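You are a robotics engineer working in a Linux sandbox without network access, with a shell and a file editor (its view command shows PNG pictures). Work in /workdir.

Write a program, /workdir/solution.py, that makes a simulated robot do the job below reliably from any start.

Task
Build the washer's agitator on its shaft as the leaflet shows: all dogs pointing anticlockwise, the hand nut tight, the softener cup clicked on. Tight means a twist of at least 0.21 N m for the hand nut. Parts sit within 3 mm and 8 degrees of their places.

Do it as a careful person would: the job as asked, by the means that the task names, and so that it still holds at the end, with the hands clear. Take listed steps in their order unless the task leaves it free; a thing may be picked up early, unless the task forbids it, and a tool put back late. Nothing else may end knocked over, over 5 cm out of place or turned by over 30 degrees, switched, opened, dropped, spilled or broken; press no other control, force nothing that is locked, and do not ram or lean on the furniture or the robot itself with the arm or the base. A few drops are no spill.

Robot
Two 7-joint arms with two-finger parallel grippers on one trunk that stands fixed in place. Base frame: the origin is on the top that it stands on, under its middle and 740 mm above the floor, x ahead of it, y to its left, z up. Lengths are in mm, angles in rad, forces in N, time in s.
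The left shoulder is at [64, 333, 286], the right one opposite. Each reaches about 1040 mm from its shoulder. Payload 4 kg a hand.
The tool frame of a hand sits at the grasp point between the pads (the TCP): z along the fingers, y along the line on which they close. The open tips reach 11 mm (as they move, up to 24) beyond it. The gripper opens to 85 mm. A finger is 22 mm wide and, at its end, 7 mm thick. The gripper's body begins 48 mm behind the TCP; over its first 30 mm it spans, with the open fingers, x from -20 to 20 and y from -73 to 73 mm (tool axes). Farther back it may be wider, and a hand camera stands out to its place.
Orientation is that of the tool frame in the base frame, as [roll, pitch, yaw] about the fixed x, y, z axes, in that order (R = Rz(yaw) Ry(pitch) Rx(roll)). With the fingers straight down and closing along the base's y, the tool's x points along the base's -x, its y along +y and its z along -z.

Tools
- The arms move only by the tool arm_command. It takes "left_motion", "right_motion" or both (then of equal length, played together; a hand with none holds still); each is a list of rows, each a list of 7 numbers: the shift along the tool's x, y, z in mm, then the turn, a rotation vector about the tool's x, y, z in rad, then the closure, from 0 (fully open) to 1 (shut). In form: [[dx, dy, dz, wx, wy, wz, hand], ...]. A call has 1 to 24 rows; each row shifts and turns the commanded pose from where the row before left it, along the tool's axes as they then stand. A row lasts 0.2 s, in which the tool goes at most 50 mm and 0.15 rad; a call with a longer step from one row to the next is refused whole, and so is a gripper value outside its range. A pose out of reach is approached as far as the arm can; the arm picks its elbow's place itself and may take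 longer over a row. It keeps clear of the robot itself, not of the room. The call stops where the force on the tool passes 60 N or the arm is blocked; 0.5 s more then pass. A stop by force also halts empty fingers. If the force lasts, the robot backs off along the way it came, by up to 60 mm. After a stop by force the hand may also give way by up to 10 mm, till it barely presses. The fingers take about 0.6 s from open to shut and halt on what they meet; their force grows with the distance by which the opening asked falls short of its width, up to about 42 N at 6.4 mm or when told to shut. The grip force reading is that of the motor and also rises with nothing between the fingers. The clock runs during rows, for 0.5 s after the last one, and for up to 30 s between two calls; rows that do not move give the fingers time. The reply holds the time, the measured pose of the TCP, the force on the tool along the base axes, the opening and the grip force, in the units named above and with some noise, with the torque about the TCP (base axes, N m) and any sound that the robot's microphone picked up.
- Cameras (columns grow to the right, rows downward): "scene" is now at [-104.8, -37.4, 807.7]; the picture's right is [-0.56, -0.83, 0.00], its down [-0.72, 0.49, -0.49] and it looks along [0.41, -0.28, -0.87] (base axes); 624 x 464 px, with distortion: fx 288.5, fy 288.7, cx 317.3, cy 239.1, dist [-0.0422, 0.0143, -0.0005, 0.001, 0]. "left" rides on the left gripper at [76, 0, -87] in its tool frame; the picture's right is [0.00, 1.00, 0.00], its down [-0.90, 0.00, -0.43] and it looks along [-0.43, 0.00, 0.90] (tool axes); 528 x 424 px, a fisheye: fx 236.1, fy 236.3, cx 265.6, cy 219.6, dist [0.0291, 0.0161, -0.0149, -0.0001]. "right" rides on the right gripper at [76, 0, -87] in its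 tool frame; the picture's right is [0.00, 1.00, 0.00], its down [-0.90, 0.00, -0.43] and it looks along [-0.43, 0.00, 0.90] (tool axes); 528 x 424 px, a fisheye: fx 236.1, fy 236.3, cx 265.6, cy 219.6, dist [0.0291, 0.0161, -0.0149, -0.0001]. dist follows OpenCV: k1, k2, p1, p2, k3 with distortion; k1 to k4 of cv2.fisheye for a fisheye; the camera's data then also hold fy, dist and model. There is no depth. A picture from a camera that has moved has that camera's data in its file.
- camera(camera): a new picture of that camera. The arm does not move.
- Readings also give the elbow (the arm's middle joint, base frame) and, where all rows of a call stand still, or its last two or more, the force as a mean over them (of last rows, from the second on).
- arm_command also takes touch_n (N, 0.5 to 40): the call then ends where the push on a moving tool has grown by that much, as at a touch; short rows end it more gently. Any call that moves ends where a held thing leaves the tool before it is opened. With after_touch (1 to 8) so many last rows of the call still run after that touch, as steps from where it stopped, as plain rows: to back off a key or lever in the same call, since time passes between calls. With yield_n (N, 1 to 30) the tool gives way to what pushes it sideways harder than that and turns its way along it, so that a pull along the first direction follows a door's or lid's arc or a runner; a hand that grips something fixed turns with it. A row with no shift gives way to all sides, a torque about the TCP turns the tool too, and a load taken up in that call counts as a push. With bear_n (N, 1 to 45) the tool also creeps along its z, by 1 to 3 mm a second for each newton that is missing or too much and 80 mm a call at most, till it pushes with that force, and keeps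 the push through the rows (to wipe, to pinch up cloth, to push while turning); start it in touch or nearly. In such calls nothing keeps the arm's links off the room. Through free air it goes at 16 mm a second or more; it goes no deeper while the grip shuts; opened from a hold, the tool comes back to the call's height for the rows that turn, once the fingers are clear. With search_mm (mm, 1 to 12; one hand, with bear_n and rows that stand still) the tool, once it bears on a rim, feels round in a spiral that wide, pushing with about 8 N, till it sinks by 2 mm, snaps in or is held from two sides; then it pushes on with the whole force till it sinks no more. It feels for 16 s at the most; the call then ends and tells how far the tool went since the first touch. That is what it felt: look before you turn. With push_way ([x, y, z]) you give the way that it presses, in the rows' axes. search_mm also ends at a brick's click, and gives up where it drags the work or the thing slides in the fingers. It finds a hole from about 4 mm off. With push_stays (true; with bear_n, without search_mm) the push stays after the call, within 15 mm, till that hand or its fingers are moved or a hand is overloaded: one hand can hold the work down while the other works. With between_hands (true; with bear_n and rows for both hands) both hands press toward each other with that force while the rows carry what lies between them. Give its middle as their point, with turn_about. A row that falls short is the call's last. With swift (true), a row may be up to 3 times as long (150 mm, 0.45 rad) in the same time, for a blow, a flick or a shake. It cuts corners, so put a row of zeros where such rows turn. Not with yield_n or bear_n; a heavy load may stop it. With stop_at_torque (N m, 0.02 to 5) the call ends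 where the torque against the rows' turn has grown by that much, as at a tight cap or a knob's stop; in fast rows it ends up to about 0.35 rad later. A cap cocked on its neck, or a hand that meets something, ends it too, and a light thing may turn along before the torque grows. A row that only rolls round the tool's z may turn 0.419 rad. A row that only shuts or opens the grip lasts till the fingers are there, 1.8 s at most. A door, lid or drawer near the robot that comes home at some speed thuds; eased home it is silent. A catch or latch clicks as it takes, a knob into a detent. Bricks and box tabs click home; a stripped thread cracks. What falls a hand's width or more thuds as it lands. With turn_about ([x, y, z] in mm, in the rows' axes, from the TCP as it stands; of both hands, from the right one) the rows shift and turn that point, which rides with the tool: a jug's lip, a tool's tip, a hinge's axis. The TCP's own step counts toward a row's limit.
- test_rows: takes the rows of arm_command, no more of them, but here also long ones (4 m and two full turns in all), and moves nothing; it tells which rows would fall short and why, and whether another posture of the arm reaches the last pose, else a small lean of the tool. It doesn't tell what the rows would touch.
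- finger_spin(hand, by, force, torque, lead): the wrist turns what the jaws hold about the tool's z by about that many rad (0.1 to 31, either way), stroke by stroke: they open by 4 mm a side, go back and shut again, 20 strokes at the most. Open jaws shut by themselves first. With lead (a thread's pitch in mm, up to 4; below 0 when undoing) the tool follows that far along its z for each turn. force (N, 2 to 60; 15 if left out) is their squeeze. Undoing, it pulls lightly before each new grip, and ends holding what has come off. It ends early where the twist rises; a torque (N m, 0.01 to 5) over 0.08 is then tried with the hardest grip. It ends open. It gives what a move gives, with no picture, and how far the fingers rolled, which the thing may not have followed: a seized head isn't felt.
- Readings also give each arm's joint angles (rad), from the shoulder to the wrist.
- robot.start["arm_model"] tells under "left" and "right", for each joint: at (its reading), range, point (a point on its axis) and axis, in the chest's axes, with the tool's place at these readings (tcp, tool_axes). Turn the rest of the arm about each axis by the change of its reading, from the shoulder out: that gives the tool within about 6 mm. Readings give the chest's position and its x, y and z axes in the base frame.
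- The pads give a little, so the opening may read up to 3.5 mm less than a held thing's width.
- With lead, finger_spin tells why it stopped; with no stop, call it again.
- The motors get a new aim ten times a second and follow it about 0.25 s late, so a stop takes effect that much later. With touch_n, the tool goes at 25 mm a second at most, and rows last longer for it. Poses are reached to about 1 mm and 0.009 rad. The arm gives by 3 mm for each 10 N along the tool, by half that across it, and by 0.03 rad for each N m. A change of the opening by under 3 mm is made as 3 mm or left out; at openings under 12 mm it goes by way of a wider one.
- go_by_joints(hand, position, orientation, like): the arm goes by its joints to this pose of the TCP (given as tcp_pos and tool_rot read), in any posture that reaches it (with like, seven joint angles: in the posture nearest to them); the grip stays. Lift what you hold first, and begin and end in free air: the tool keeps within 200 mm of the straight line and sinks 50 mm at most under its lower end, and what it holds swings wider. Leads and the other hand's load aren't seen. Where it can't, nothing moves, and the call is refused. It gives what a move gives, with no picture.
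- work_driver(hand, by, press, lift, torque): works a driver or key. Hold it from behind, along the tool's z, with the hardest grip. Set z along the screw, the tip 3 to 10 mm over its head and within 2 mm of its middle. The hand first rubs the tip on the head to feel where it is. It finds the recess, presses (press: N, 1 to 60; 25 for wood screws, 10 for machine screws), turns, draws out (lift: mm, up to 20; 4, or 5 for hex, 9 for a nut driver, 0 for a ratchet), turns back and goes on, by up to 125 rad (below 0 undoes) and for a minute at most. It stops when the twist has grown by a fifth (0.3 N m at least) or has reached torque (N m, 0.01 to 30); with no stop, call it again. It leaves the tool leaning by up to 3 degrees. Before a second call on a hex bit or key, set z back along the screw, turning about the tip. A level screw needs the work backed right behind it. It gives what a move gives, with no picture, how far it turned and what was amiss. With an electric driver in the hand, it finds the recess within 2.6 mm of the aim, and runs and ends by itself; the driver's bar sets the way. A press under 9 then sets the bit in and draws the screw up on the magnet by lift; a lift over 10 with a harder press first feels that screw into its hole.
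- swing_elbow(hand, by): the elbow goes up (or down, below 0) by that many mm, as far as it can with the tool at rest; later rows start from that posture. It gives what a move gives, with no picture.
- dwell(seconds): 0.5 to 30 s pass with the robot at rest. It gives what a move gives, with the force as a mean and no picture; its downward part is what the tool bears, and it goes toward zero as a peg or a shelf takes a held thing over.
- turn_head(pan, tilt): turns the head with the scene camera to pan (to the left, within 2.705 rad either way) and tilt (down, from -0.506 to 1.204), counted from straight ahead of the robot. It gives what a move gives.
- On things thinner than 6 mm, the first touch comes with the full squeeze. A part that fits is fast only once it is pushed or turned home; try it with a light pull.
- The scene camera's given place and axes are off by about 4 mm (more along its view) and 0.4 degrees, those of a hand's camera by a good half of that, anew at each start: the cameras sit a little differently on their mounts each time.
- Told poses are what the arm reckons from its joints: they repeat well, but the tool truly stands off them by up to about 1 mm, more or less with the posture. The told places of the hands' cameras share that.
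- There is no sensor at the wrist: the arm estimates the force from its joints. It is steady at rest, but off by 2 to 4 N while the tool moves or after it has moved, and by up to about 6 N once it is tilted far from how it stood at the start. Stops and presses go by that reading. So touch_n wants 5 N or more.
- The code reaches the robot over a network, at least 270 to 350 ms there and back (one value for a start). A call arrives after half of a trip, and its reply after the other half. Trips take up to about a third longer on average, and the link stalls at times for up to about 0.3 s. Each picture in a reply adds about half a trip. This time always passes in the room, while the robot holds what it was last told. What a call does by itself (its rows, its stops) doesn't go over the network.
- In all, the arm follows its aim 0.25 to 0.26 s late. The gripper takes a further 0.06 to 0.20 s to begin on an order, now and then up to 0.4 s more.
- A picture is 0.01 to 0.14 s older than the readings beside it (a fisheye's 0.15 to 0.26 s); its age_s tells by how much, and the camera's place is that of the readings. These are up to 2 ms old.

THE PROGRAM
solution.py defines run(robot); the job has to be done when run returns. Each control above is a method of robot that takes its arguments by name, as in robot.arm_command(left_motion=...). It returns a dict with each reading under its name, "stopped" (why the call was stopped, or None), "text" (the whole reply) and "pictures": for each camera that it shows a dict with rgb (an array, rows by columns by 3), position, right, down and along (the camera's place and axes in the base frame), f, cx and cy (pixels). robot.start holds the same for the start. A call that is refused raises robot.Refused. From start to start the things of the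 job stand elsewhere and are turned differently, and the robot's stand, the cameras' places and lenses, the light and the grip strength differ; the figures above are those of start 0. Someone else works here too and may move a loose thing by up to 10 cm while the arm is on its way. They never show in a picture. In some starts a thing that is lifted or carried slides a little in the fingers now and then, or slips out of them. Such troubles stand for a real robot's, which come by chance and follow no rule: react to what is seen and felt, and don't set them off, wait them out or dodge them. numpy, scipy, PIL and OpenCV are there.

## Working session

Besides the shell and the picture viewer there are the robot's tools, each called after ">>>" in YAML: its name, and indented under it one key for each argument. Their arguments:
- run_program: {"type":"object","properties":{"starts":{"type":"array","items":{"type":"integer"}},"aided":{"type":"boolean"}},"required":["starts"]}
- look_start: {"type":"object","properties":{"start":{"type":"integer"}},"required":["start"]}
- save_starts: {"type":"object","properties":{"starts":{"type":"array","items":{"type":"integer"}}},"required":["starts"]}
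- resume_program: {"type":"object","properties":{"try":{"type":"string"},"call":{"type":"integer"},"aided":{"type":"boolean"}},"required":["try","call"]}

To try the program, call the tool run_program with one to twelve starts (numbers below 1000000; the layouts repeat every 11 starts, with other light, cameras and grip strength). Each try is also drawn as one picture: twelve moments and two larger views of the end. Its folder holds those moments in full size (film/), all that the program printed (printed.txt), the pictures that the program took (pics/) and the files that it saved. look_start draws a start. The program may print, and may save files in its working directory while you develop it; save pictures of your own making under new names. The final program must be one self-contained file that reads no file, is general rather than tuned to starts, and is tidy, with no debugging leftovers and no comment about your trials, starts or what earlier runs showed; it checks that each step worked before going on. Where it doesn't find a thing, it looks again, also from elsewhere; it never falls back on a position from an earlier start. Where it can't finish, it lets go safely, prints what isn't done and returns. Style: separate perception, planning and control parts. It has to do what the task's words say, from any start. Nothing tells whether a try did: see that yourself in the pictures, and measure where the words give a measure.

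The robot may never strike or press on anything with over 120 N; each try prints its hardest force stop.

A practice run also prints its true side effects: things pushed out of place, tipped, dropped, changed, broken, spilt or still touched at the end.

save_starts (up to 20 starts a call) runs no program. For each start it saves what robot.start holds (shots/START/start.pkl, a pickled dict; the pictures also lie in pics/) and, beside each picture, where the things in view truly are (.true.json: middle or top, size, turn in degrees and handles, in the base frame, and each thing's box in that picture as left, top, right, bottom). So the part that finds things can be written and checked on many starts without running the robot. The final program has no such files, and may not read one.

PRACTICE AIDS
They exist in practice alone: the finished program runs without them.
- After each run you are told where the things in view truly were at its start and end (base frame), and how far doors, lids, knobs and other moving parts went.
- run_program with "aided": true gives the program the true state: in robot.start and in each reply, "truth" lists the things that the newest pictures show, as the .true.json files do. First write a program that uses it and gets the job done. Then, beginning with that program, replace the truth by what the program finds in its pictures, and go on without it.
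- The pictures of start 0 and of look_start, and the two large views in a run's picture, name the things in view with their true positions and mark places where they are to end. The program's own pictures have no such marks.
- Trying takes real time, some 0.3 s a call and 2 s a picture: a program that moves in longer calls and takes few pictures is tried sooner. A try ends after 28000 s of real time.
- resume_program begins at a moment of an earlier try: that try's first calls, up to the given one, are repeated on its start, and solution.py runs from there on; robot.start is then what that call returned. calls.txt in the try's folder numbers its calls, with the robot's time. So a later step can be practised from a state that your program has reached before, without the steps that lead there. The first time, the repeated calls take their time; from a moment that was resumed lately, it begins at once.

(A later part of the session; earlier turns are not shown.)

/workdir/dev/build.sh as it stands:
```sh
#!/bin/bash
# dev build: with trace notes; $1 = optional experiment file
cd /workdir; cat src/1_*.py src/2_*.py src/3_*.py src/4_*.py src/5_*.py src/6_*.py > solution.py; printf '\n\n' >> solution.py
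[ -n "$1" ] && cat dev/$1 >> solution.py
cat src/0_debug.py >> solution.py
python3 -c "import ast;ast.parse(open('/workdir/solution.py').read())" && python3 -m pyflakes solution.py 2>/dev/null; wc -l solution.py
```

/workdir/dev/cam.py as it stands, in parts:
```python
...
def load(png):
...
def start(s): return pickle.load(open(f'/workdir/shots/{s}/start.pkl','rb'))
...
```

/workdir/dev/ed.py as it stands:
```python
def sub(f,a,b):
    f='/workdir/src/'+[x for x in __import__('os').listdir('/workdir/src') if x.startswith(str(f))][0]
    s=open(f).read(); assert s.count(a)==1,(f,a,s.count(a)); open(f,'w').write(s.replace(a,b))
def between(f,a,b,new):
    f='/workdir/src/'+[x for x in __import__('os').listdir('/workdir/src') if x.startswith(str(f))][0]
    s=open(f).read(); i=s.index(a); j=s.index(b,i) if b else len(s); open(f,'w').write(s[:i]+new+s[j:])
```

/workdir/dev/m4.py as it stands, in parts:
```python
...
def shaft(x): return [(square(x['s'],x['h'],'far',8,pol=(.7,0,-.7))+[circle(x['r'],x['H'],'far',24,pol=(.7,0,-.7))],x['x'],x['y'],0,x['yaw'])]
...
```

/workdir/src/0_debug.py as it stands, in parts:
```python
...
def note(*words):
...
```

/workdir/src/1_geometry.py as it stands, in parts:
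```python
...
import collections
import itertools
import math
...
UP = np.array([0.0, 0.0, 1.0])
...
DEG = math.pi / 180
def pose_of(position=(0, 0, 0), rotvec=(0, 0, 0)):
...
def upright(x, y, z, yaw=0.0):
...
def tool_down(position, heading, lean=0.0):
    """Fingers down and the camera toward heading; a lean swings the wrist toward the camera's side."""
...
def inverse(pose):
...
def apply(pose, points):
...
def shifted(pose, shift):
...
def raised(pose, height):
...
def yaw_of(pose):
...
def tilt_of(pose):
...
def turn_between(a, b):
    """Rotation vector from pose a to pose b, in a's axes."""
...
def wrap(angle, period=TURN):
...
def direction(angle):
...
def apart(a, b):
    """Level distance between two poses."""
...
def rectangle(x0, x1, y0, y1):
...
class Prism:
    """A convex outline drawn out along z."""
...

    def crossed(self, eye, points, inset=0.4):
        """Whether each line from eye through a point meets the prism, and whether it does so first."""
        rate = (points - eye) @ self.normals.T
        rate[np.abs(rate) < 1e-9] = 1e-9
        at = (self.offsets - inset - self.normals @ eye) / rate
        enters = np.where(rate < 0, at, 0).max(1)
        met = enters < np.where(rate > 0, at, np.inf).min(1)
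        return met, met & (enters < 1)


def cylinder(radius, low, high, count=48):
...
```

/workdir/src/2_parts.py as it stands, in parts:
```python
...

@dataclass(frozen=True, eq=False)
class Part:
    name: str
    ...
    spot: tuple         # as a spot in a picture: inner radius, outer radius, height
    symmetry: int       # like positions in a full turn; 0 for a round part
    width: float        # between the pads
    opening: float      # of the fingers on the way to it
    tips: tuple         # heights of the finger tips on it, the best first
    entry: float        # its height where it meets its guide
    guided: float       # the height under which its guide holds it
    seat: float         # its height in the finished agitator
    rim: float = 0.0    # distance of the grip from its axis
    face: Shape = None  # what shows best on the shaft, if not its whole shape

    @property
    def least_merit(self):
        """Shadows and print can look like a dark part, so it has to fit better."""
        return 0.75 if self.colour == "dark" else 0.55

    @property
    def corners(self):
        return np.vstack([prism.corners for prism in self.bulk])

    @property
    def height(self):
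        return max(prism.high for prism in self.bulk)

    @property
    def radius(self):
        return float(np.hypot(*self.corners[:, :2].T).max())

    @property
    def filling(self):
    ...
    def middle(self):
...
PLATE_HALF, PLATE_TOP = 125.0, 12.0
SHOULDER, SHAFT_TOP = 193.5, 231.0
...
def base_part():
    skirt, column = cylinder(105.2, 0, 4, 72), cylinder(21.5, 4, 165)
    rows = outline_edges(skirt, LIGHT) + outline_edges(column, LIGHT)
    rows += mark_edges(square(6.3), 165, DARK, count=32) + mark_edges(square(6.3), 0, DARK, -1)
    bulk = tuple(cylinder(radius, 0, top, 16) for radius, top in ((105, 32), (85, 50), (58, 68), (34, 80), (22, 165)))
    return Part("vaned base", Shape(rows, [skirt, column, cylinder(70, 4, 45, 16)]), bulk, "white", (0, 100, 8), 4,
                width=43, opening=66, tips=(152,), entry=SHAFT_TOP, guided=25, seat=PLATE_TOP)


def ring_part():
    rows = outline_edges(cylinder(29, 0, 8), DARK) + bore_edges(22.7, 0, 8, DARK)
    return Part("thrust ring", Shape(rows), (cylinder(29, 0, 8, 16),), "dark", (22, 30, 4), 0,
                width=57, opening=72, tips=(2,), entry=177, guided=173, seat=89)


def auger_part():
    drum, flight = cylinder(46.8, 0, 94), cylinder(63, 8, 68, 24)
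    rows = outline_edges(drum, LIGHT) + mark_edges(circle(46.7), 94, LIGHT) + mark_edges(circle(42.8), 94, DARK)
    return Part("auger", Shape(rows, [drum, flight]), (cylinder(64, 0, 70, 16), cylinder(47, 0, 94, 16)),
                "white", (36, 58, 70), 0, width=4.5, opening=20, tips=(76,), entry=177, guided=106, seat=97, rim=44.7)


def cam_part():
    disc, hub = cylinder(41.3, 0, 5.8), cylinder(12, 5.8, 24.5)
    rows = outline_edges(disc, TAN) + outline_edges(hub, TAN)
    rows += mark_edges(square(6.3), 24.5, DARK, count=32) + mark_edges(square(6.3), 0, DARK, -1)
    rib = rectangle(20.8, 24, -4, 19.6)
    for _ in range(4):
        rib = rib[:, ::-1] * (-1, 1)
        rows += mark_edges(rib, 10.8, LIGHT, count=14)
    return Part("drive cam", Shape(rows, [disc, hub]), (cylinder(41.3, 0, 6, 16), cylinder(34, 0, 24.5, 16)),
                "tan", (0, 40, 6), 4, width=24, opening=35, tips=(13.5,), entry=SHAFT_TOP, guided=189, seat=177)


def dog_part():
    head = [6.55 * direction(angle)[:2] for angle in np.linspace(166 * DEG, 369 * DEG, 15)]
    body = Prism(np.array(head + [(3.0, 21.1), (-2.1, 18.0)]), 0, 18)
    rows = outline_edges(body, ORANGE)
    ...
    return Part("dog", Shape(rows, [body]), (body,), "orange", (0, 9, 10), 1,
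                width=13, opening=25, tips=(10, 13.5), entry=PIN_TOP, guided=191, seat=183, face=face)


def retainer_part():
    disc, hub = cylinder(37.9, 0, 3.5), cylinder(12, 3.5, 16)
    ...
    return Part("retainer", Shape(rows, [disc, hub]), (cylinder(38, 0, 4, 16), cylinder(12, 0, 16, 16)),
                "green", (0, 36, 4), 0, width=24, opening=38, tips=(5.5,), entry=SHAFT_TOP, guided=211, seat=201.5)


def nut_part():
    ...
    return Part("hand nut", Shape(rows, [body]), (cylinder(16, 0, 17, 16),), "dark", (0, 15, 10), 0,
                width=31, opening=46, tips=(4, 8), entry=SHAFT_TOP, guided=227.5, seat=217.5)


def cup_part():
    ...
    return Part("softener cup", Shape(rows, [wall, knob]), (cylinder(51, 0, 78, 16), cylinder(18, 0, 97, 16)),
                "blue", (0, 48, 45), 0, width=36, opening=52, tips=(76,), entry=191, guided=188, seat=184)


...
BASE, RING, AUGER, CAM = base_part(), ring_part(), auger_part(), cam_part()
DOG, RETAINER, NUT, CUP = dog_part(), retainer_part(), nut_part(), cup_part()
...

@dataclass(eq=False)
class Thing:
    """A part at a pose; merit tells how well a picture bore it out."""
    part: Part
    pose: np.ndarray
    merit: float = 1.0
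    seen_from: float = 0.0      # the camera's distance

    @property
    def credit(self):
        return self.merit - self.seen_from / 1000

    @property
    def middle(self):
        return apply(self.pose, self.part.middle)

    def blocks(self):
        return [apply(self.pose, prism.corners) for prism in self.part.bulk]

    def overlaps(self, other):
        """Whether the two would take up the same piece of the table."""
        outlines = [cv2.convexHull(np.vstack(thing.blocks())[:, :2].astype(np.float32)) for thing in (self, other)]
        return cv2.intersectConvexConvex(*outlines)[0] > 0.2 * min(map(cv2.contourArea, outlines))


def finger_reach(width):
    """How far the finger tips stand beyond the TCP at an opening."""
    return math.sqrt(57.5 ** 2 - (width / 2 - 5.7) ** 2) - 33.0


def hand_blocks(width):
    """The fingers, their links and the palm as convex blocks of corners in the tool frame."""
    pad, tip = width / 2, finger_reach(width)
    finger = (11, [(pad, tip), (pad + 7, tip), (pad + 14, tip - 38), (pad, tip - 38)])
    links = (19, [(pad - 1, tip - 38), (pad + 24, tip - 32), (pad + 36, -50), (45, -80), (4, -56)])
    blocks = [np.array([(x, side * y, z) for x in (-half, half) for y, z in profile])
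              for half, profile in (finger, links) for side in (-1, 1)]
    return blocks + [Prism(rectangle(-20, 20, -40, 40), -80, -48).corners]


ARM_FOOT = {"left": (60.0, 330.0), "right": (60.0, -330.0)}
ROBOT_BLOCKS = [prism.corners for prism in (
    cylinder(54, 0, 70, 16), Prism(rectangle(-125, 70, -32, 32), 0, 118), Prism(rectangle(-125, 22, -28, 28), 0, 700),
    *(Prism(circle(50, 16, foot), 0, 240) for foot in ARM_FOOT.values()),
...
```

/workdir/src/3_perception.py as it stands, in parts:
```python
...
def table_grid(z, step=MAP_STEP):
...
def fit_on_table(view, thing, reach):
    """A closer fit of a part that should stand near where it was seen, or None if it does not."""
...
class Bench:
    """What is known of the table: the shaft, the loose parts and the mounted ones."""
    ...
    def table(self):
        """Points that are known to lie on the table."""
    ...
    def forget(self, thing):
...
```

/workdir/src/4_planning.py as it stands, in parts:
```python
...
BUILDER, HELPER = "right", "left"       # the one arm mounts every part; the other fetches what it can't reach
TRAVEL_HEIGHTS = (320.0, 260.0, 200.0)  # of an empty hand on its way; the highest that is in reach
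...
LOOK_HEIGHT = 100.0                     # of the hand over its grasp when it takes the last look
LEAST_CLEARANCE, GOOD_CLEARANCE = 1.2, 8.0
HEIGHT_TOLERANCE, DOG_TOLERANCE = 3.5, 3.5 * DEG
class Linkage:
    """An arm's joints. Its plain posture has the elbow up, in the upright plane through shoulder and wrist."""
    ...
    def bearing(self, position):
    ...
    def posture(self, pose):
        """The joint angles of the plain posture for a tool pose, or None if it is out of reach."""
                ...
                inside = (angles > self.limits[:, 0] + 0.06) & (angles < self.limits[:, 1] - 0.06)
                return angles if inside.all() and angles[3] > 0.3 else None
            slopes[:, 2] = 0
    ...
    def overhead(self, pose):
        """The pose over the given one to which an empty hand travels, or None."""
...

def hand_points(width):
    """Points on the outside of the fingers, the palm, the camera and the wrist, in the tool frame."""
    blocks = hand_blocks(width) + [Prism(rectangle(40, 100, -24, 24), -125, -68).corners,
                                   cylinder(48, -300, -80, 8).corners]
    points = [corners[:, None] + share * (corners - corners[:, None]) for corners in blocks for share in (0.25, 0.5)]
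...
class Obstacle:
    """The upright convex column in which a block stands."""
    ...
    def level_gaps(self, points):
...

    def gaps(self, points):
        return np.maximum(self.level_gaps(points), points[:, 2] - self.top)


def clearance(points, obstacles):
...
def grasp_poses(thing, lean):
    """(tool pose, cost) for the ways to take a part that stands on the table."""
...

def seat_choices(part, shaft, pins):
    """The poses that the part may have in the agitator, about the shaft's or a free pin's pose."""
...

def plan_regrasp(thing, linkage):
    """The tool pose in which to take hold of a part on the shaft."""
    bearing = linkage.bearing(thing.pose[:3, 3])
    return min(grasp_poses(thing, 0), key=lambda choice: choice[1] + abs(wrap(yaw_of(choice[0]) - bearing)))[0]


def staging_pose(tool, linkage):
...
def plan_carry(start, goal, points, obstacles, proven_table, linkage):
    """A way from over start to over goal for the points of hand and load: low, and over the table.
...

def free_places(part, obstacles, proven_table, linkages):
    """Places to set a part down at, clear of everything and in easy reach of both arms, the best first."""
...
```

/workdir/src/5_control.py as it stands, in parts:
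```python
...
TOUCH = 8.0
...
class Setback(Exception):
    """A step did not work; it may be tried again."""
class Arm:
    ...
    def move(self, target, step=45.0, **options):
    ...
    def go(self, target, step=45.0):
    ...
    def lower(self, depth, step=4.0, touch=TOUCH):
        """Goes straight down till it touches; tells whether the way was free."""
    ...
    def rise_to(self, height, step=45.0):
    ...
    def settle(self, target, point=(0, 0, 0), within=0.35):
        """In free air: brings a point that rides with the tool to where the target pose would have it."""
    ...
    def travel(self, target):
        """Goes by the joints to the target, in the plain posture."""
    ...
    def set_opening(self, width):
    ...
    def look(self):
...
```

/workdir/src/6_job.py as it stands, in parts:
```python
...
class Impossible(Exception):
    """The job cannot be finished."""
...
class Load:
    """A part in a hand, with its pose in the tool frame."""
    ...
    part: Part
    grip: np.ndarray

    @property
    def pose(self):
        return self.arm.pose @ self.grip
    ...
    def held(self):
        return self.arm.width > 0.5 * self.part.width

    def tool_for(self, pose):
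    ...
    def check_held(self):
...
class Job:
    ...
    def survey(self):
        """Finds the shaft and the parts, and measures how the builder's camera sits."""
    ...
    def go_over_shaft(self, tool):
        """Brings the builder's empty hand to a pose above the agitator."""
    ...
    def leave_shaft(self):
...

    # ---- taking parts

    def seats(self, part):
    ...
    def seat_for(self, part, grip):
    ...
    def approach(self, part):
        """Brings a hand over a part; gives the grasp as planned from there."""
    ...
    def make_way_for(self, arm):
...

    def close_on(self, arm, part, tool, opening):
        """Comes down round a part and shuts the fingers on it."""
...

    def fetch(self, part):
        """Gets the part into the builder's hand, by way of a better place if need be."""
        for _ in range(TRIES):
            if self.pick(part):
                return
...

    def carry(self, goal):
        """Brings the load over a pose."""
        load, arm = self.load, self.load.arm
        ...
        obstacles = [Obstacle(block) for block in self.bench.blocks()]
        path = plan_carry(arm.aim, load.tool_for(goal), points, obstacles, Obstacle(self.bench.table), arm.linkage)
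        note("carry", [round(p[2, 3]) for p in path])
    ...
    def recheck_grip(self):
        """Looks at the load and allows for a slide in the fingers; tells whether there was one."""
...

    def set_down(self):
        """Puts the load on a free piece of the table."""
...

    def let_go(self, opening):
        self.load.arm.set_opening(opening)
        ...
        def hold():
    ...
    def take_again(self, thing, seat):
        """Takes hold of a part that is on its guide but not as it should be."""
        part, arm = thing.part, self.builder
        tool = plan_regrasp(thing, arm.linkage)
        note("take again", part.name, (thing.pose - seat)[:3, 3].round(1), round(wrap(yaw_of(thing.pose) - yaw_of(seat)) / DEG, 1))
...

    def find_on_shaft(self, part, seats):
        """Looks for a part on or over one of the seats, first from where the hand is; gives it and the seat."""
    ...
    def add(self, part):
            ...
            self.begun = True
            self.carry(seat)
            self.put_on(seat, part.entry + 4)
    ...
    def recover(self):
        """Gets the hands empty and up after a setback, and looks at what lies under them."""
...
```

```bash
cd /workdir; cp -r src tmp/src_v2; cat > dev/e1.py <<'E'
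from ed import *
sub(1,'''    def crossed(self''','''    def gaps(self, points):
        return (points @ self.normals.T - self.offsets).max(1)

    def crossed(self''')
# ---- parts
sub(2,'''@dataclass(frozen=True, eq=False)
class Part:''','''# A place to hold a part by: a point between the pads, its width there, and the line on which they close.
# With no line, any that is square to the part's axis will do.
Pinch = collections.namedtuple("Pinch", "point width line", defaults=[None])


@dataclass(frozen=True, eq=False)
class Part:''')
sub(2,'''    rim: float = 0.0 ''','''    pinches: tuple      # for moving it about or standing it up
    rim: float = 0.0 ''')
sub(2,"guided=25, seat=PLATE_TOP)","guided=25, seat=PLATE_TOP,\n                pinches=(Pinch((0, 0, 150), 43),))")
sub(2,"guided=173, seat=89)","guided=173, seat=89, pinches=(Pinch((0, 0, 4), 57),))")
sub(2,"guided=106, seat=97, rim=44.7)","guided=106, seat=97,\n                pinches=(Pinch((0, 0, 84), 4.5),), rim=44.7)")
sub(2,"guided=189, seat=177)","guided=189, seat=177,\n                pinches=(Pinch((0, 0, 20), 24),))")
sub(2,"seat=183, face=face)","seat=183, face=face,\n                pinches=(Pinch((0, 0, 9), 13, (1, 0, 0)), Pinch((0, 7.2, 9), 27, (0, 1, 0))))")
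sub(2,"guided=211, seat=201.5)","guided=211, seat=201.5,\n                pinches=(Pinch((0, 0, 11), 24), Pinch((0, 0, 1.8), 75.5)))")
sub(2,"guided=227.5, seat=217.5)","guided=227.5, seat=217.5,\n                pinches=(Pinch((0, 0, 10.5), 31),))")
sub(2,"guided=188, seat=184)","guided=188, seat=184,\n                pinches=(Pinch((0, 0, 88), 36),))")
sub(2,'''    def blocks(self):
        return [apply''','''    @property
    def bottom(self):
        return float(apply(self.pose, self.part.corners)[:, 2].min())

    @property
    def standing(self):
        """Whether it is the right way up on the bare table."""
        return tilt_of(self.pose) < DEG and abs(self.pose[2, 3]) < 0.5

    def blocks(self):
        return [apply''')
sub(2,'''cylinder(54, 0, 70, 16), Prism(rectangle(-125, 70, -32, 32), 0, 118)''','''cylinder(52, 0, 70, 16), Prism(rectangle(-125, 73, -29, 29), 0, 116)''')
# ---- planning
sub(4,'''LEAST_CLEARANCE, GOOD''','''STEEPEST_LEANS = -67 * DEG, 30 * DEG    # beyond them the hand's collar or its camera meets the table
LOWEST_UPPER_ARM = 1.3                  # from upright; any lower, it would meet the agitator
LEAST_CLEARANCE, GOOD''')
sub(4,"if inside.all() and angles[3] > 0.3 else None","if inside.all() and angles[1] < LOWEST_UPPER_ARM and angles[3] > 0.3 else None")
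sub(4,"cylinder(48, -300, -80, 8).corners]","cylinder(52, -130, -80, 12).corners, cylinder(48, -340, -130, 8).corners]")
between(4,"@dataclass(eq=False)\nclass Grasp","def seat_choices",'''@dataclass(eq=False)
class Grasp:
    thing: Thing
    side: str
    tool: np.ndarray
    width: float
    opening: float
    cost: float
    for_mounting: bool      # or else only to set the part down in a better place

    def like(self, other):
        return (self.side == other.side and np.linalg.norm(self.tool[:3, 3] - other.tool[:3, 3]) < 5
                and np.linalg.norm(turn_between(self.tool, other.tool)) < 0.3)


def mounting_holds(thing):
    """(tool pose, width, cost) for the ways to hold an upright part so that it can go on the shaft."""
    part = thing.part
    headings = yaw_of(thing.pose) + np.array([90, 270]) * DEG if part is DOG else np.arange(0, 360, 15) * DEG
    for heading, (rank, tips), across in itertools.product(headings, enumerate(part.tips), {part.rim, -part.rim}):
        tool = tool_down(thing.pose[:3, 3] + UP * tips, heading) @ pose_of((0, across, -finger_reach(part.width)))
        yield tool, part.width, 4 * rank


def righting_lean(grip):
    """The lean of the hand that brings a held part nearest to upright, and the tilt that is then left."""
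    lean = wrap(math.atan2(-grip[0, 2], -grip[2, 2]) + 110 * DEG) - 110 * DEG
    limited = float(np.clip(lean, *STEEPEST_LEANS))
    return limited, abs(lean - limited)


def pinch_headings(thing, pinch):
    """The headings in which the pads close level on a pinch."""
    if pinch.line is None and abs(thing.pose[2, 2]) > math.cos(12 * DEG):
        return np.arange(0, 360, 30) * DEG
    line = np.cross(thing.pose[:3, 2], UP) if pinch.line is None else thing.pose[:3, :3] @ pinch.line
    return math.atan2(line[1], line[0]) + np.array([90, 270] if abs(line[2]) < 0.6 else []) * DEG


def moving_holds(thing):
    """(tool pose, width, cost) for the ways to hold a part, however it lies, so as to set it down upright."""
    part, bottom, corners = thing.part, thing.bottom, thing.part.corners
    for pinch in part.pinches:
        point, reach = apply(thing.pose, pinch.point), finger_reach(pinch.width)
        hand = hand_points(pinch.width + 4)
        fingers = hand[hand[:, 2] > -20]
        for heading, lean, slide, across, deepest in itertools.product(
                pinch_headings(thing, pinch), np.array([0, 10, 20, 30, -20, -35]) * DEG, (0, 4, 8, -4, -8),
                {part.rim, -part.rim}, (8, 3)):
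            tool = tool_down(point, heading, lean) @ pose_of((slide, across, deepest - reach))
            depth = deepest - max(bottom + 0.8 - apply(tool, fingers)[:, 2].min(), 0) / math.cos(lean)
            tool = tool @ pose_of((0, 0, depth - deepest))
            grip = inverse(tool) @ thing.pose
            inner = apply(inverse(grip), fingers)
            if depth < 1 or (not part.rim and any(solid.gaps(inner).min() < 0.3 for solid in part.shape.solids)):
                continue
            last_lean, tilt = righting_lean(grip)
            last = tool_down((0, 0, 0), 0, last_lean)
            drop = apply(last @ grip, corners)[:, 2].min() - apply(last, hand)[:, 2].min()
            yield tool, pinch.width, (30 + 30 * max(tilt - 0.25, 0) + 10 * abs(lean) + 0.3 * abs(slide) - depth
                                      + 1.5 * max(drop, 0))


def plan_grasps(thing, obstacles, linkages, mountable):
    """The grasps of a part that are clear and in reach, the best first."""
    obstacles = [obstacle for obstacle in obstacles if obstacle.level_gaps(thing.middle[None])[0] < 300]
    for holds, sides in [(mounting_holds, [BUILDER])] * thing.standing + [(moving_holds, [BUILDER, HELPER])]:
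        grasps = []
        for tool, width, cost in holds(thing):
            direct = holds is mounting_holds and mountable(inverse(tool) @ thing.pose)
            for slack, opening in enumerate((min(width + thing.part.opening - thing.part.width, 85), width + 7)):
                gap = clearance(apply(tool, hand_points(opening)), obstacles)
                for side in sides * (gap > LEAST_CLEARANCE):
                    twist = abs(wrap(yaw_of(tool) - linkages[side].bearing(tool[:3, 3])))
                    extra = 2 * slack + twist + 1.5 * max(GOOD_CLEARANCE - gap, 0) + 8 * (side == HELPER)
                    grasps.append(Grasp(thing, side, tool, width, opening, cost + extra + 30 * (not direct), direct))
        for grasp in sorted(grasps, key=lambda grasp: grasp.cost):
            linkage = linkages[grasp.side]
            if linkage.posture(grasp.tool) is not None and linkage.overhead(grasp.tool) is not None:
                yield grasp


def plan_stands(place, obstacles, linkage):
    """Three poses of the open hand from which the camera sees a place closely and from different sides."""
    stands = []
    for height, back in ((130, 0), (130, 70), (200, 0), (200, 100), (280, 0), (280, 150)):
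        for twist in np.array([0, 70, -70, 35, -35, 105, -105, 140, -140]) * DEG:
            heading = linkage.bearing(place) + twist
            tool = tool_down((*place[:2], height) - back * direction(heading), heading)
            eye = apply(tool, CAMERA_PLACE)
            sight = eye + np.linspace(0, 0.8, 9)[:, None] * (place - eye)
            if (all(np.hypot(*(eye - apply(other, CAMERA_PLACE))[:2]) > 80 for other in stands) and len(stands) < 3
                    and clearance(apply(tool, hand_points(85)), obstacles) > 20 and clearance(sight, obstacles) > 0
                    and linkage.posture(tool) is not None and linkage.overhead(tool) is not None):
                stands.append(tool)
    return stands


''')
sub(4,"def hand_points(width):","@functools.lru_cache(maxsize=None)\ndef hand_points(width):")
sub(1,"import itertools","import functools\nimport itertools")
sub(2,"ARM_FOOT = {","CAMERA_PLACE = 76, 0, -87\nARM_FOOT = {")
sub(4,"min(grasp_poses(thing, 0), key=lambda choice: choice[1] + abs(wrap(yaw_of(choice[0]) - bearing)))[0]","min(mounting_holds(thing), key=lambda hold: hold[2] + abs(wrap(yaw_of(hold[0]) - bearing)))[0]")
between(4,"def free_places","\n\n# ====" if False else None,'''def free_places(radius, obstacles, proven_table, linkages):
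    """Places to set a part down at, clear of everything and in reach of both arms, the best first."""
    places = table_grid(0, 20.0).reshape(-1, 3).astype(float)
    gaps = np.min([obstacle.gaps(places) for obstacle in obstacles], 0) - radius
    inside = -proven_table.level_gaps(places) - 0.5 * radius
    reach = np.array([np.linalg.norm(places - linkage.foot, axis=1) for linkage in linkages.values()])
    good = (inside > 0) & (gaps > 12) & (reach.min(0) > 280) & (reach.max(0) < 620) & (places[:, 0] > 150)
    worth = np.minimum(gaps, 70) + 0.5 * np.minimum(inside, 70) - 0.02 * reach.max(0)
    return places[good][np.argsort(-worth[good])]


def plan_set_down(part, grip, places, obstacles, linkage):
    """The tool pose that puts a held part on one of the places, as near upright as can be, or None."""
    lean = righting_lean(grip)[0]
    for place in places:
        for twist in (0,) if abs(lean) > 0.6 else (1, 0):
            tool = tool_down((0, 0, 0), linkage.bearing(place) + twist, lean)
            thing = Thing(part, tool @ grip)
            tool = shifted(tool, place - (*thing.middle[:2], thing.bottom))
            if (clearance(apply(tool, hand_points(85)), obstacles) > 12
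                    and linkage.posture(tool) is not None and linkage.overhead(tool) is not None):
                return tool
    return None
''')
E
cd dev; python3 e1.py; cat > t29.py <<'E'
from lib import *
st=pickle.load(open('/workdir/shots/8/start.pkl','rb'))
LK={s:Linkage(st,s) for s in ('left','right')}
b=Bench(); b.shaft=upright(200,-250,0,0); b.mounted=[Thing(p,upright(200,-250,p.seat)) for p in (BASE,RING,AUGER,CAM)]
b.places_seen=[np.array(p) for p in ([400,200,0],[400,-500,0],[120,200,0])]
obs=[Obstacle(x) for x in b.blocks()]
def lying(part,x,y,yaw,tip,roll=0):
    t=Thing(part,upright(0,0,0,yaw*DEG)@pose_of(rotvec=(0,tip*DEG,0))@upright(0,0,0,roll*DEG)); t.pose=shifted(t.pose,(x-t.middle[0],y-t.middle[1],-t.bottom)); return t
for nm,t in [('mast',lying(DOG,68,-62,179,0)),('plate',lying(DOG,234,-115,99,0)),('A',lying(DOG,300,0,30,90,-9.8)),('B',lying(DOG,300,0,30,-90,14.5)),('Aback',lying(DOG,300,0,230,90,-9.8)),('ud',lying(DOG,300,0,30,180)),('nutside',lying(NUT,342,-173,100,90)),('nutud',lying(NUT,342,-173,100,180)),('retud',lying(RETAINER,342,0,100,180)),('cupside',lying(CUP,342,0,100,90)),('base',lying(BASE,342,80,100,116)),('aug',lying(AUGER,30,130,0,0))]:
    t0=time.time(); g=next(plan_grasps(t,obs,LK,lambda g:True),None)
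    if g is None: print(nm,None); continue
    grip=inverse(g.tool)@t.pose; ll,tl=righting_lean(grip); t1=time.time()
    sd=plan_set_down(t.part,grip,free_places(t.part.radius,obs,Obstacle(b.table),LK),obs,LK[g.side])
    print(nm,g.side,'hd',round(yaw_of(g.tool)/DEG),'lean',round(math.asin(-g.tool[2,0])/DEG),'w',g.width,g.opening,'cost',round(g.cost,1),'pinch in tool',apply(grip,[p for p in t.part.pinches if p.width==g.width][0].point).round(1),'last',round(ll/DEG),round(tl/DEG),'place',sd is not None and sd[:3,3].round(),round(t1-t0,1),round(time.time()-t1,1),[s[:3,3].round().tolist() for s in plan_stands(t.middle,obs,LK['right'])])
E
python3 t29.py
```

```text
Traceback (most recent call last):
  File "/workdir/dev/t29.py", line 10, in <module>
    t0=time.time(); g=next(plan_grasps(t,obs,LK,lambda g:True),None)
                      ~~~~^^^^^^^^^^^^^^^^^^^^^^^^^^^^^^^^^^^^^^^^^^
  File "/workdir/src/4_planning.py", line 158, in plan_grasps
    for holds, sides in [(mounting_holds, [BUILDER])] * thing.standing + [(moving_holds, [BUILDER, HELPER])]:
                        ~~~~~~~~~~~~~~~~~~~~~~~~~~~~~~^~~~~~~~~~~~~~~~
TypeError: can't multiply sequence by non-int of type 'numpy.bool'
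```

```bash
cd /workdir/dev; python3 - <<'E'
from ed import *
sub(4,'''    for holds, sides in [(mounting_holds, [BUILDER])] * thing.standing + [(moving_holds, [BUILDER, HELPER])]:
        grasps = []
''','''    for holds in (mounting_holds, moving_holds) if thing.standing else (moving_holds,):
        grasps, sides = [], (BUILDER,) if holds is mounting_holds else (BUILDER, HELPER)
''')
sub(4,"for side in sides * (gap > LEAST_CLEARANCE):","for side in sides if gap > LEAST_CLEARANCE else ():")
E
python3 t29.py
```

```text
mast left hd -91 lean 20 w 13 25 cost 72.0 pinch in tool [-4.   0.  21.1] last 20 0 place [194.  -1.  27.] 0.9 0.0 [[133.0, -88.0, 130.0], [207.0, -118.0, 280.0]]
plate right hd 9 lean 0 w 13 25 cost 13.9 pinch in tool [-0.  0. 29.] last 0 0 place [186.   6.  38.] 0.0 0.0 [[234.0, -115.0, 130.0], [303.0, -102.0, 130.0], [234.0, -115.0, 200.0]]
A right hd 30 lean 10 w 27 39 cost 61.0 pinch in tool [-0.  0. 21.] last -67 13 place [282. 142.  18.] 0.3 0.2 [[300.0, 0.0, 130.0], [300.0, 0.0, 130.0], [300.0, 0.0, 130.0]]
B right hd -150 lean 10 w 27 39 cost 63.8 pinch in tool [ 0.  -0.  21.6] last -67 13 place [281. 142.  18.] 0.2 0.2 [[300.0, 0.0, 130.0], [300.0, 0.0, 130.0], [300.0, 0.0, 130.0]]
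Aback left hd -130 lean 10 w 27 39 cost 69.9 pinch in tool [-0. -0. 21.] last -67 13 place False 0.4 0.4 [[300.0, 0.0, 130.0], [300.0, 0.0, 130.0], [300.0, 0.0, 130.0]]
ud right hd -60 lean 30 w 13 25 cost 97.7 pinch in tool [ 8.  -0.  16.7] last -67 83 place [282. 142.  21.] 0.8 0.2 [[300.0, 0.0, 130.0], [300.0, 0.0, 130.0], [300.0, 0.0, 130.0]]
nutside right hd 100 lean 0 w 31 46 cost 70.5 pinch in tool [-0.   0.  20.7] last -67 23 place [340. 124.  24.] 0.4 0.2 [[342.0, -173.0, 130.0], [342.0, -173.0, 130.0], [342.0, -173.0, 130.0]]
nutud right hd 0 lean 20 w 31 46 cost 105.1 pinch in tool [-0.  -0.  21.2] last -67 93 place [341. 125.  25.] 1.7 0.2 [[342.0, -173.0, 130.0], [342.0, -173.0, 130.0], [342.0, -173.0, 130.0]]
retud right hd 60 lean 30 w 75.5 85 cost 93.4 pinch in tool [-0.  -0.   6.7] last -67 83 place [324. 129.  41.] 3.2 0.2 [[342.0, 0.0, 130.0], [342.0, 0.0, 130.0], [342.0, 0.0, 130.0]]
cupside right hd 100 lean 10 w 36 52 cost 56.9 pinch in tool [-8.   0.  15.2] last -67 13 place [349. 138. 111.] 0.1 0.2 [[342.0, 0.0, 130.0], [342.0, 0.0, 130.0], [342.0, 0.0, 130.0]]
base right hd 100 lean 30 w 43 66 cost 60.4 pinch in tool [ 0.  -0.  14.3] last -67 19 place [334. 148. 182.] 0.2 0.2 [[342.0, 80.0, 130.0], [342.0, 80.0, 130.0], [342.0, 80.0, 130.0]]
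aug right hd 90 lean 0 w 4.5 20.0 cost 0.0 pinch in tool [  0.  -44.7  16.4] last 0 0 place [247.  45. 100.] 0.1 0.0 [[30.0, 130.0, 130.0], [30.0, 130.0, 130.0], [30.0, 130.0, 130.0]]
```

```bash
cd /workdir/dev; cat >> t29.py <<'E'
for r in (460,480,500,520,540,560,600,640,680):
    L=LK['left']; t=tool_down(L.foot+r*direction(-.9)+UP*18,-.9,-67*DEG); q=L.posture(t); print(r,q is not None and q.round(2),[L.posture(raised(t,h)) is not None for h in (50,100,180,240,300)])
P=free_places(21,obs,Obstacle(b.table),LK); print(len(P),np.linalg.norm(P-LK['left'].foot,axis=1).max())
E
python3 t29.py | tail -10
```

```text
460 False [False, False, False, False, False]
480 False [False, False, False, False, False]
500 False [False, False, False, False, True]
520 [ 0.89  1.29  0.    2.42  0.01 -1.74  0.  ] [False, False, False, False, True]
540 [ 0.89  1.25  0.    2.37  0.   -1.65  0.  ] [True, False, False, True, True]
560 [ 0.9   1.22  0.    2.31  0.   -1.56  0.  ] [True, True, True, True, True]
600 [ 0.9   1.19  0.    2.2   0.   -1.41  0.  ] [True, True, True, True, True]
640 [ 0.9   1.17  0.    2.08  0.   -1.27  0.  ] [True, True, True, True, True]
680 [ 0.9   1.16  0.    1.95  0.   -1.14 -0.  ] [True, True, True, True, True]
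133 614.0605604087868
```

```bash
cd /workdir/dev; cat > e2.py <<'E'
from ed import *
sub(4,'''            drop = apply(last @ grip, corners)[:, 2].min() - apply(last, hand)[:, 2].min()
            yield tool, pinch.width, (30 + 30 * max(tilt - 0.25, 0) + 10 * abs(lean) + 0.3 * abs(slide) - depth
                                      + 1.5 * max(drop, 0))''','''            put = Thing(part, last @ grip)
            fall = put.middle[2] - min(put.bottom, apply(last, hand)[:, 2].min())
            yield tool, pinch.width, 30 * max(tilt - 0.25, 0) + 10 * abs(lean) + 0.3 * abs(slide) + 1.5 * fall - depth''')
sub(4,"part, bottom, corners = thing.part, thing.bottom, thing.part.corners","part, bottom = thing.part, thing.bottom")
sub(4,"cost + extra + 30 * (not direct)","cost + extra + 50 * (not direct)")
sub(4,'''    for place in places:
        for twist in (0,) if abs(lean) > 0.6 else (1, 0):
''','''    for twist in (0, 0.5, -0.5, 0.9, -0.9) if abs(lean) > 0.6 else (1, 0):
        for place in places[:60]:
''')
sub(4,'''            if (clearance(apply(tool, hand_points(85)), obstacles) > 12
                    and linkage.posture(tool) is not None and linkage.overhead(tool) is not None):''','''            if (all(linkage.posture(raised(tool, height)) is not None for height in (100, 0))
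                    and clearance(apply(tool, hand_points(85)), obstacles) > 12):''')
sub(4,'''def plan_regrasp(thing, linkage):
    """The tool pose in which to take hold of a part on the shaft."""
    bearing = linkage.bearing(thing.pose[:3, 3])
    return min(mounting_holds(thing), key=lambda hold: hold[2] + abs(wrap(yaw_of(hold[0]) - bearing)))[0]
''','''def plan_regrasp(thing, linkage):
    """The grasp in which to take hold of a part on the shaft."""
    bearing = linkage.bearing(thing.pose[:3, 3])
    tool, width, _ = min(mounting_holds(thing), key=lambda hold: hold[2] + abs(wrap(yaw_of(hold[0]) - bearing)))
    return Grasp(thing, BUILDER, tool, width, width + (5 if thing.part is DOG else 10), 0, True)
''')
# ---- job
sub(6,'''    grip: np.ndarray

''','''    grip: np.ndarray
    width: float

''')
sub(6,"return self.arm.width > 0.5 * self.part.width","return self.arm.width > 0.5 * self.width")
between(6,"    def close_on","    def fetch",'''    def close_on(self, grasp):
        """Comes down round a part and shuts the fingers on it."""
        arm, tool, name = self.arms[grasp.side], grasp.tool, grasp.thing.part.name
        corners = apply(inverse(tool) @ grasp.thing.pose, grasp.thing.part.corners)
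        above = tool @ pose_of((0, 0, max(corners[:, 2].min() - finger_reach(grasp.width), -25) - 12))
        arm.set_opening(grasp.opening)
        arm.go(raised(above, arm.aim[2, 3] - above[2, 3]))
        arm.move(above, 12, touch_n=TOUCH)
        arm.settle(above, within=0.6)
        if not arm.move(arm.aim @ inverse(above) @ tool, 4, touch_n=TOUCH) and arm.pose[2, 3] > tool[2, 3] + 2:
            raise Setback(f"the fingers met something on the way to the {name}")
        arm.set_opening(0)
        if abs(arm.width - grasp.width) > 4:
            raise Setback(f"the fingers did not close on the {name}")
        self.load = Load(arm, grasp.thing.part, inverse(arm.pose) @ grasp.thing.pose, grasp.width)

    def pick(self, grasp):
        """Takes a part up; tells whether it is held so that it can be mounted."""
        thing = grasp.thing
        self.failed_grasps.append(grasp)
        self.close_on(grasp)
        load, arm = self.load, self.load.arm
        if grasp.for_mounting:
            view = arm.look()
            held = fit_on_table(view, thing, 8)
            if not held:
                self.load = None
                raise Setback(f"the {thing.part.name} is not seen between the fingers")
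            load.grip = inverse(view.tool) @ held.pose
            note("grip", thing.part.name, load.grip[:3, 3].round(2), round(yaw_of(load.grip) / DEG, 1), round(held.merit, 2), "moved", (held.pose - thing.pose)[:2, 3].round(2))
        self.bench.forget(thing)
        self.failed_grasps.remove(grasp)
        arm.go(raised(arm.aim, 20), 10)
        load.check_held()
        return grasp.for_mounting and self.seat_for(thing.part, load.grip) is not None

''')
sub(6,"if self.pick(part):","if self.pick(self.approach(part)):")
sub(6,'''    def carry(self, goal):
        """Brings the load over a pose."""''','''    def carry(self, tool):
        """Brings the hand with its load over a pose."""''')
sub(6,"plan_carry(arm.aim, load.tool_for(goal), points","plan_carry(arm.aim, tool, points")
sub(6,"self.carry(seat)","self.carry(self.load.tool_for(seat))")
between(6,"    def set_down","    def let_go",'''    def place_for(self, arm, part, grip):
        obstacles = [Obstacle(block) for block in self.bench.blocks()]
        places = free_places(part.radius, obstacles, Obstacle(self.bench.table), self.linkages)
        return plan_set_down(part, grip, places, obstacles, arm.linkage)

    def set_down(self):
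        """Puts the load on a free piece of the table, as near upright as the hand can lean."""
        load, arm = self.load, self.load.arm
        tool = self.place_for(arm, load.part, load.grip)
        if tool is None:
            raise Impossible("there is no free place on the table")
        note("set down", tool[:3, 3].round(), [round(x / DEG) for x in righting_lean(load.grip)])
        self.carry(tool)
        arm.go(raised(tool, 20), 20)
        arm.lower(22, 3)
        self.bench.loose.append(Thing(load.part, tool @ load.grip, seen_from=1000))
        self.let_go(min(load.width + 14, 85))
        arm.rise_to(tool[2, 3] + 60, 15)
        arm.go(tool_down((*tool[:2, 3], TRAVEL_HEIGHTS[1]), yaw_of(tool)))

''')
between(6,"        part, arm = thing.part, self.builder\n        tool = plan_regrasp","    def find_on_shaft",'''        grasp = plan_regrasp(thing, self.builder.linkage)
        note("take again", thing.part.name, (thing.pose - seat)[:3, 3].round(1), round(wrap(yaw_of(thing.pose) - yaw_of(seat)) / DEG, 1))
        self.go_over_shaft(raised(grasp.tool, max(SHAFT_TOP + 45 - grasp.tool[2, 3], 45)))
        self.close_on(grasp)

''')
sub(6,'''            self.carry(self.load.tool_for(seat))
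''','''            self.carry(self.load.tool_for(seat))
            self.recheck_grip()
''')
sub(6,'''    # ---- taking parts
''','''    def views_round(self, place):
        """Close pictures of a place from several sides."""
        arm = self.builder
        self.make_way_for(arm)
        for tool in plan_stands(place, [Obstacle(block) for block in self.bench.blocks()], arm.linkage):
            overhead = arm.linkage.overhead(tool)
            if apart(tool, self.bench.shaft) < 130:
                self.go_over_shaft(overhead)
            else:
                self.leave_shaft()
                arm.travel(overhead)
            arm.set_opening(85)
            arm.go(tool)
            yield arm.look()
            arm.go(overhead)

    # ---- taking parts
''')
E
python3 e2.py; python3 t29.py | head -12
cat > x_tip.py <<'E'
def lay(job, thing, pinch_index, sense, pick_lean, place_lean):
    """dev: tips a standing or lying part over by a controlled amount; gives the pose it was let go in"""
    global righting_lean
    part = thing.part; pinch = part.pinches[pinch_index]; arm = job.builder
    hs = list(pinch_headings(thing, pinch))
    b = arm.linkage.bearing(thing.middle)
    heading = hs[sense] if len(hs) == 2 else min(hs, key=lambda h: abs(wrap(h - b)))
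    tool = tool_down(apply(thing.pose, pinch.point), heading, pick_lean * DEG) @ pose_of((0, 0, 3 - finger_reach(pinch.width)))
    if arm.linkage.posture(tool) is None or arm.linkage.overhead(tool) is None or clearance(apply(tool, hand_points(pinch.width + 10)), [Obstacle(x) for x in job.bench.blocks(but=thing)]) < 2: return None
    g = Grasp(thing, BUILDER, tool, pinch.width, pinch.width + 10, 0, False)
    job.leave_shaft(); arm.travel(arm.linkage.overhead(tool)); arm.go(raised(tool, 60))
    job.pick(g)
    old = righting_lean; righting_lean = lambda grip: (place_lean * DEG, 0)
    try: job.set_down()
    finally: righting_lean = old
    return job.bench.loose[-1]
def run(robot):
    job = Job(robot); job.survey(); arm = job.builder
    def record(t):
        for v in job.views_round(t.middle): note("FALLEN", t.part.name, t.middle.round().tolist())
        q = min(LAST_TRUTH(), key=lambda q: np.linalg.norm(np.array(q['centre']) - t.middle)); note("TRUTH", q['centre'], q['yaw'], q['tilt'], "expected", t.pose.round(3).tolist())
    for k, t in enumerate([t for t in job.bench.loose if t.part is DOG] + [t for t in job.bench.loose if t.part is NUT]):
        try:
            job.leave_shaft(); job.builder.travel(tool_down(t.middle + UP * 250, arm.linkage.bearing(t.middle))); arm.go(raised(arm.aim, -110)); v = arm.look(); arm.go(raised(arm.aim, 110))
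            f = fit_on_table(v, t, 10)
            if not f: continue
            t.pose = f.pose
            n = lay(job, t, 1 if t.part is DOG else 0, k % 2, 20, -67)
            if n: record(n)
        except Setback as s:
            note("SETBACK", s); job.recover()
def LAST_TRUTH():
    import pickle
    with open("looks.pkl", "rb") as f:
        try:
            while True: L = pickle.load(f)
        except EOFError: return L['truth']
E
./build.sh x_tip.py
```

```text
mast left hd -91 lean 20 w 13 25 cost 75.5 pinch in tool [-4.   0.  21.1] last 20 0 place [194.  -1.  27.] 1.0 0.0 [[133.0, -88.0, 130.0], [207.0, -118.0, 280.0]]
plate right hd 9 lean 0 w 13 25 cost 13.9 pinch in tool [-0.  0. 29.] last 0 0 place [186.   6.  38.] 0.0 0.0 [[234.0, -115.0, 130.0], [303.0, -102.0, 130.0], [234.0, -115.0, 200.0]]
A right hd 30 lean 10 w 27 39 cost 66.0 pinch in tool [-0.  0. 21.] last -67 13 place False 0.3 1.0 [[300.0, 0.0, 130.0], [300.0, 0.0, 130.0], [300.0, 0.0, 130.0]]
B right hd -150 lean 10 w 27 39 cost 68.5 pinch in tool [ 0.  -0.  21.6] last -67 13 place False 0.2 0.9 [[300.0, 0.0, 130.0], [300.0, 0.0, 130.0], [300.0, 0.0, 130.0]]
Aback left hd -130 lean 10 w 27 39 cost 74.9 pinch in tool [-0. -0. 21.] last -67 13 place False 0.3 1.0 [[300.0, 0.0, 130.0], [300.0, 0.0, 130.0], [300.0, 0.0, 130.0]]
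ud right hd 30 lean 30 w 27 39 cost 103.1 pinch in tool [-4.   0.  22.9] last -67 83 place False 0.8 0.9 [[300.0, 0.0, 130.0], [300.0, 0.0, 130.0], [300.0, 0.0, 130.0]]
nutside right hd 100 lean 10 w 31 46 cost 80.0 pinch in tool [ 4.   0.  20.7] last -67 13 place False 0.4 0.9 [[342.0, -173.0, 130.0], [342.0, -173.0, 130.0], [342.0, -173.0, 130.0]]
nutud right hd 0 lean 20 w 31 46 cost 120.2 pinch in tool [-0.  -0.  21.2] last -67 93 place False 1.8 0.9 [[342.0, -173.0, 130.0], [342.0, -173.0, 130.0], [342.0, -173.0, 130.0]]
retud right hd 30 lean 30 w 75.5 85 cost 142.0 pinch in tool [0.  0.  6.7] last -67 83 place False 3.3 1.0 [[342.0, 0.0, 130.0], [342.0, 0.0, 130.0], [342.0, 0.0, 130.0]]
cupside right hd 100 lean 30 w 36 52 cost 122.0 pinch in tool [-4.  -0.  15.2] last -60 0 place [294.  50.  99.] 0.1 0.7 [[342.0, 0.0, 130.0], [342.0, 0.0, 130.0], [342.0, 0.0, 130.0]]
base right hd 100 lean 30 w 43 66 cost 218.7 pinch in tool [ 0.  -0.  14.3] last -67 19 place [334. 148. 182.] 0.2 0.1 [[342.0, 80.0, 130.0], [342.0, 80.0, 130.0], [342.0, 80.0, 130.0]]
aug right hd 90 lean 0 w 4.5 20.0 cost 0.0 pinch in tool [  0.  -44.7  16.4] last 0 0 place [247.  45. 100.] 0.1 0.0 [[30.0, 130.0, 130.0], [30.0, 130.0, 130.0], [30.0, 130.0, 130.0]]
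1794 solution.py
```

>>> run_program:
  starts: [45,51,53]
  aided: true

```text
start 45: the program crashed; ended at 105 s after 54 calls; force stops 0; side effects: agitator dog is still touched; picture: runs/032_start45/film.png
truly, at the start (base frame, mm): vaned base middle [187.0, -560.0, 83.0], turned 75.0 degrees; thrust ring middle [404.0, -223.0, 4.0], turned 0.0 degrees; spiral auger middle [136.0, 12.0, 47.0], turned 93.0 degrees; drive cam middle [366.0, -56.0, 12.0], turned -138.0 degrees; agitator dog middle [388.0, 173.0, 9.0], turned -22.0 degrees; agitator dog middle [234.0, -29.0, 9.0], turned 180.0 degrees; agitator dog middle [318.0, 114.0, 9.0], turned -21.0 degrees; agitator dog middle [430.0, -154.0, 9.0], turned 163.0 degrees; dog retainer middle [380.0, -556.0, 8.0], turned 21.0 degrees; hand nut middle [379.0, 95.0, 9.0], turned -67.0 degrees; softener cup middle [201.0, 236.0, 48.0], turned -74.0 degrees
truly, at the end (base frame, mm): vaned base middle [187.0, -560.0, 83.0], turned 75.0 degrees; thrust ring middle [404.0, -223.0, 4.0], turned 0.0 degrees; spiral auger middle [136.0, 12.0, 47.0], turned 93.0 degrees; drive cam middle [366.0, -56.0, 12.0], turned -138.0 degrees; agitator dog middle [388.0, 173.0, 9.0], turned -22.0 degrees; agitator dog middle [234.0, -29.0, 9.0], turned 180.0 degrees; agitator dog middle [318.0, 114.0, 9.0], turned -21.0 degrees; agitator dog middle [430.0, -154.0, 29.0], turned 163.0 degrees; dog retainer middle [380.0, -556.0, 8.0], turned 21.0 degrees; hand nut middle [379.0, 95.0, 9.0], turned -67.0 degrees; softener cup middle [201.0, 236.0, 48.0], turned -74.0 degrees
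Traceback (most recent call last):
  File "solution.py", line 1792, in run
    try: _run(Counted(robot))
         ~~~~^^^^^^^^^^^^^^^^
  File "solution.py", line 1757, in run
    n = lay(job, t, 1 if t.part is DOG else 0, k % 2, 20, -67)
  File "solution.py", line 1743, in lay
    try: job.set_down()
         ~~~~~~~~~~~~^^
  File "solution.py", line 1529, in set_down
    raise Impossible("there is no free place on the table")
<run_path>.Impossible: there is no free place on the table

start 51: the program crashed; ended at 112 s after 59 calls; force stops 0; side effects: agitator dog is still touched; picture: runs/032_start51/film.png
truly, at the start (base frame, mm): vaned base middle [182.0, -548.0, 83.0], turned 146.0 degrees; thrust ring middle [391.0, -313.0, 4.0], turned 47.0 degrees; spiral auger middle [193.0, 15.0, 47.0], turned 82.0 degrees; drive cam middle [408.0, 29.0, 12.0], turned -17.0 degrees; agitator dog middle [358.0, -75.0, 9.0], turned -13.0 degrees; agitator dog middle [355.0, 164.0, 9.0], turned 73.0 degrees; agitator dog middle [209.0, 170.0, 9.0], turned 32.0 degrees; agitator dog middle [393.0, 227.0, 9.0], turned 38.0 degrees; dog retainer middle [396.0, -447.0, 8.0], turned 124.0 degrees; hand nut middle [314.0, 41.0, 9.0], turned 133.0 degrees; softener cup middle [114.0, 170.0, 48.0], turned -19.0 degrees
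truly, at the end (base frame, mm): vaned base middle [182.0, -548.0, 83.0], turned 146.0 degrees; thrust ring middle [391.0, -313.0, 4.0], turned 47.0 degrees; spiral auger middle [193.0, 15.0, 47.0], turned 82.0 degrees; drive cam middle [408.0, 29.0, 12.0], turned -17.0 degrees; agitator dog middle [358.0, -75.0, 9.0], turned -13.0 degrees; agitator dog middle [355.0, 164.0, 9.0], turned 73.0 degrees; agitator dog middle [209.0, 171.0, 30.0], turned 31.0 degrees; agitator dog middle [393.0, 227.0, 9.0], turned 38.0 degrees; dog retainer middle [396.0, -447.0, 8.0], turned 124.0 degrees; hand nut middle [314.0, 41.0, 9.0], turned 133.0 degrees; softener cup middle [114.0, 170.0, 48.0], turned -19.0 degrees
Traceback (most recent call last):
  File "solution.py", line 1792, in run
    try: _run(Counted(robot))
         ~~~~^^^^^^^^^^^^^^^^
  File "solution.py", line 1757, in run
    n = lay(job, t, 1 if t.part is DOG else 0, k % 2, 20, -67)
  File "solution.py", line 1743, in lay
    try: job.set_down()
         ~~~~~~~~~~~~^^
  File "solution.py", line 1529, in set_down
    raise Impossible("there is no free place on the table")
<run_path>.Impossible: there is no free place on the table

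start 53: the program crashed; ended at 109 s after 59 calls; force stops 0; side effects: agitator dog is still touched; picture: runs/032_start53/film.png
truly, at the start (base frame, mm): vaned base middle [165.0, -526.0, 83.0], turned 177.0 degrees; thrust ring middle [399.0, -286.0, 4.0], turned 17.0 degrees; spiral auger middle [152.0, -24.0, 47.0], turned 95.0 degrees; drive cam middle [340.0, -35.0, 12.0], turned -62.0 degrees; agitator dog middle [357.0, 105.0, 9.0], turned -8.0 degrees; agitator dog middle [348.0, 179.0, 9.0], turned -146.0 degrees; agitator dog middle [356.0, -121.0, 9.0], turned -49.0 degrees; agitator dog middle [278.0, 79.0, 9.0], turned 50.0 degrees; dog retainer middle [357.0, -398.0, 8.0], turned 16.0 degrees; hand nut middle [381.0, -209.0, 9.0], turned 174.0 degrees; softener cup middle [180.0, 170.0, 48.0], turned 15.0 degrees
truly, at the end (base frame, mm): vaned base middle [165.0, -526.0, 83.0], turned 177.0 degrees; thrust ring middle [399.0, -286.0, 4.0], turned 17.0 degrees; spiral auger middle [152.0, -24.0, 47.0], turned 95.0 degrees; drive cam middle [340.0, -35.0, 12.0], turned -62.0 degrees; agitator dog middle [357.0, 105.0, 9.0], turned -8.0 degrees; agitator dog middle [348.0, 179.0, 9.0], turned -146.0 degrees; agitator dog middle [356.0, -121.0, 9.0], turned -49.0 degrees; agitator dog middle [278.0, 79.0, 29.0], turned 50.0 degrees; dog retainer middle [357.0, -398.0, 8.0], turned 16.0 degrees; hand nut middle [381.0, -209.0, 9.0], turned 174.0 degrees; softener cup middle [180.0, 170.0, 48.0], turned 15.0 degrees
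Traceback (most recent call last):
  File "solution.py", line 1792, in run
    try: _run(Counted(robot))
         ~~~~^^^^^^^^^^^^^^^^
  File "solution.py", line 1757, in run
    n = lay(job, t, 1 if t.part is DOG else 0, k % 2, 20, -67)
  File "solution.py", line 1743, in lay
    try: job.set_down()
         ~~~~~~~~~~~~^^
  File "solution.py", line 1529, in set_down
    raise Impossible("there is no free place on the table")
<run_path>.Impossible: there is no free place on the table
```

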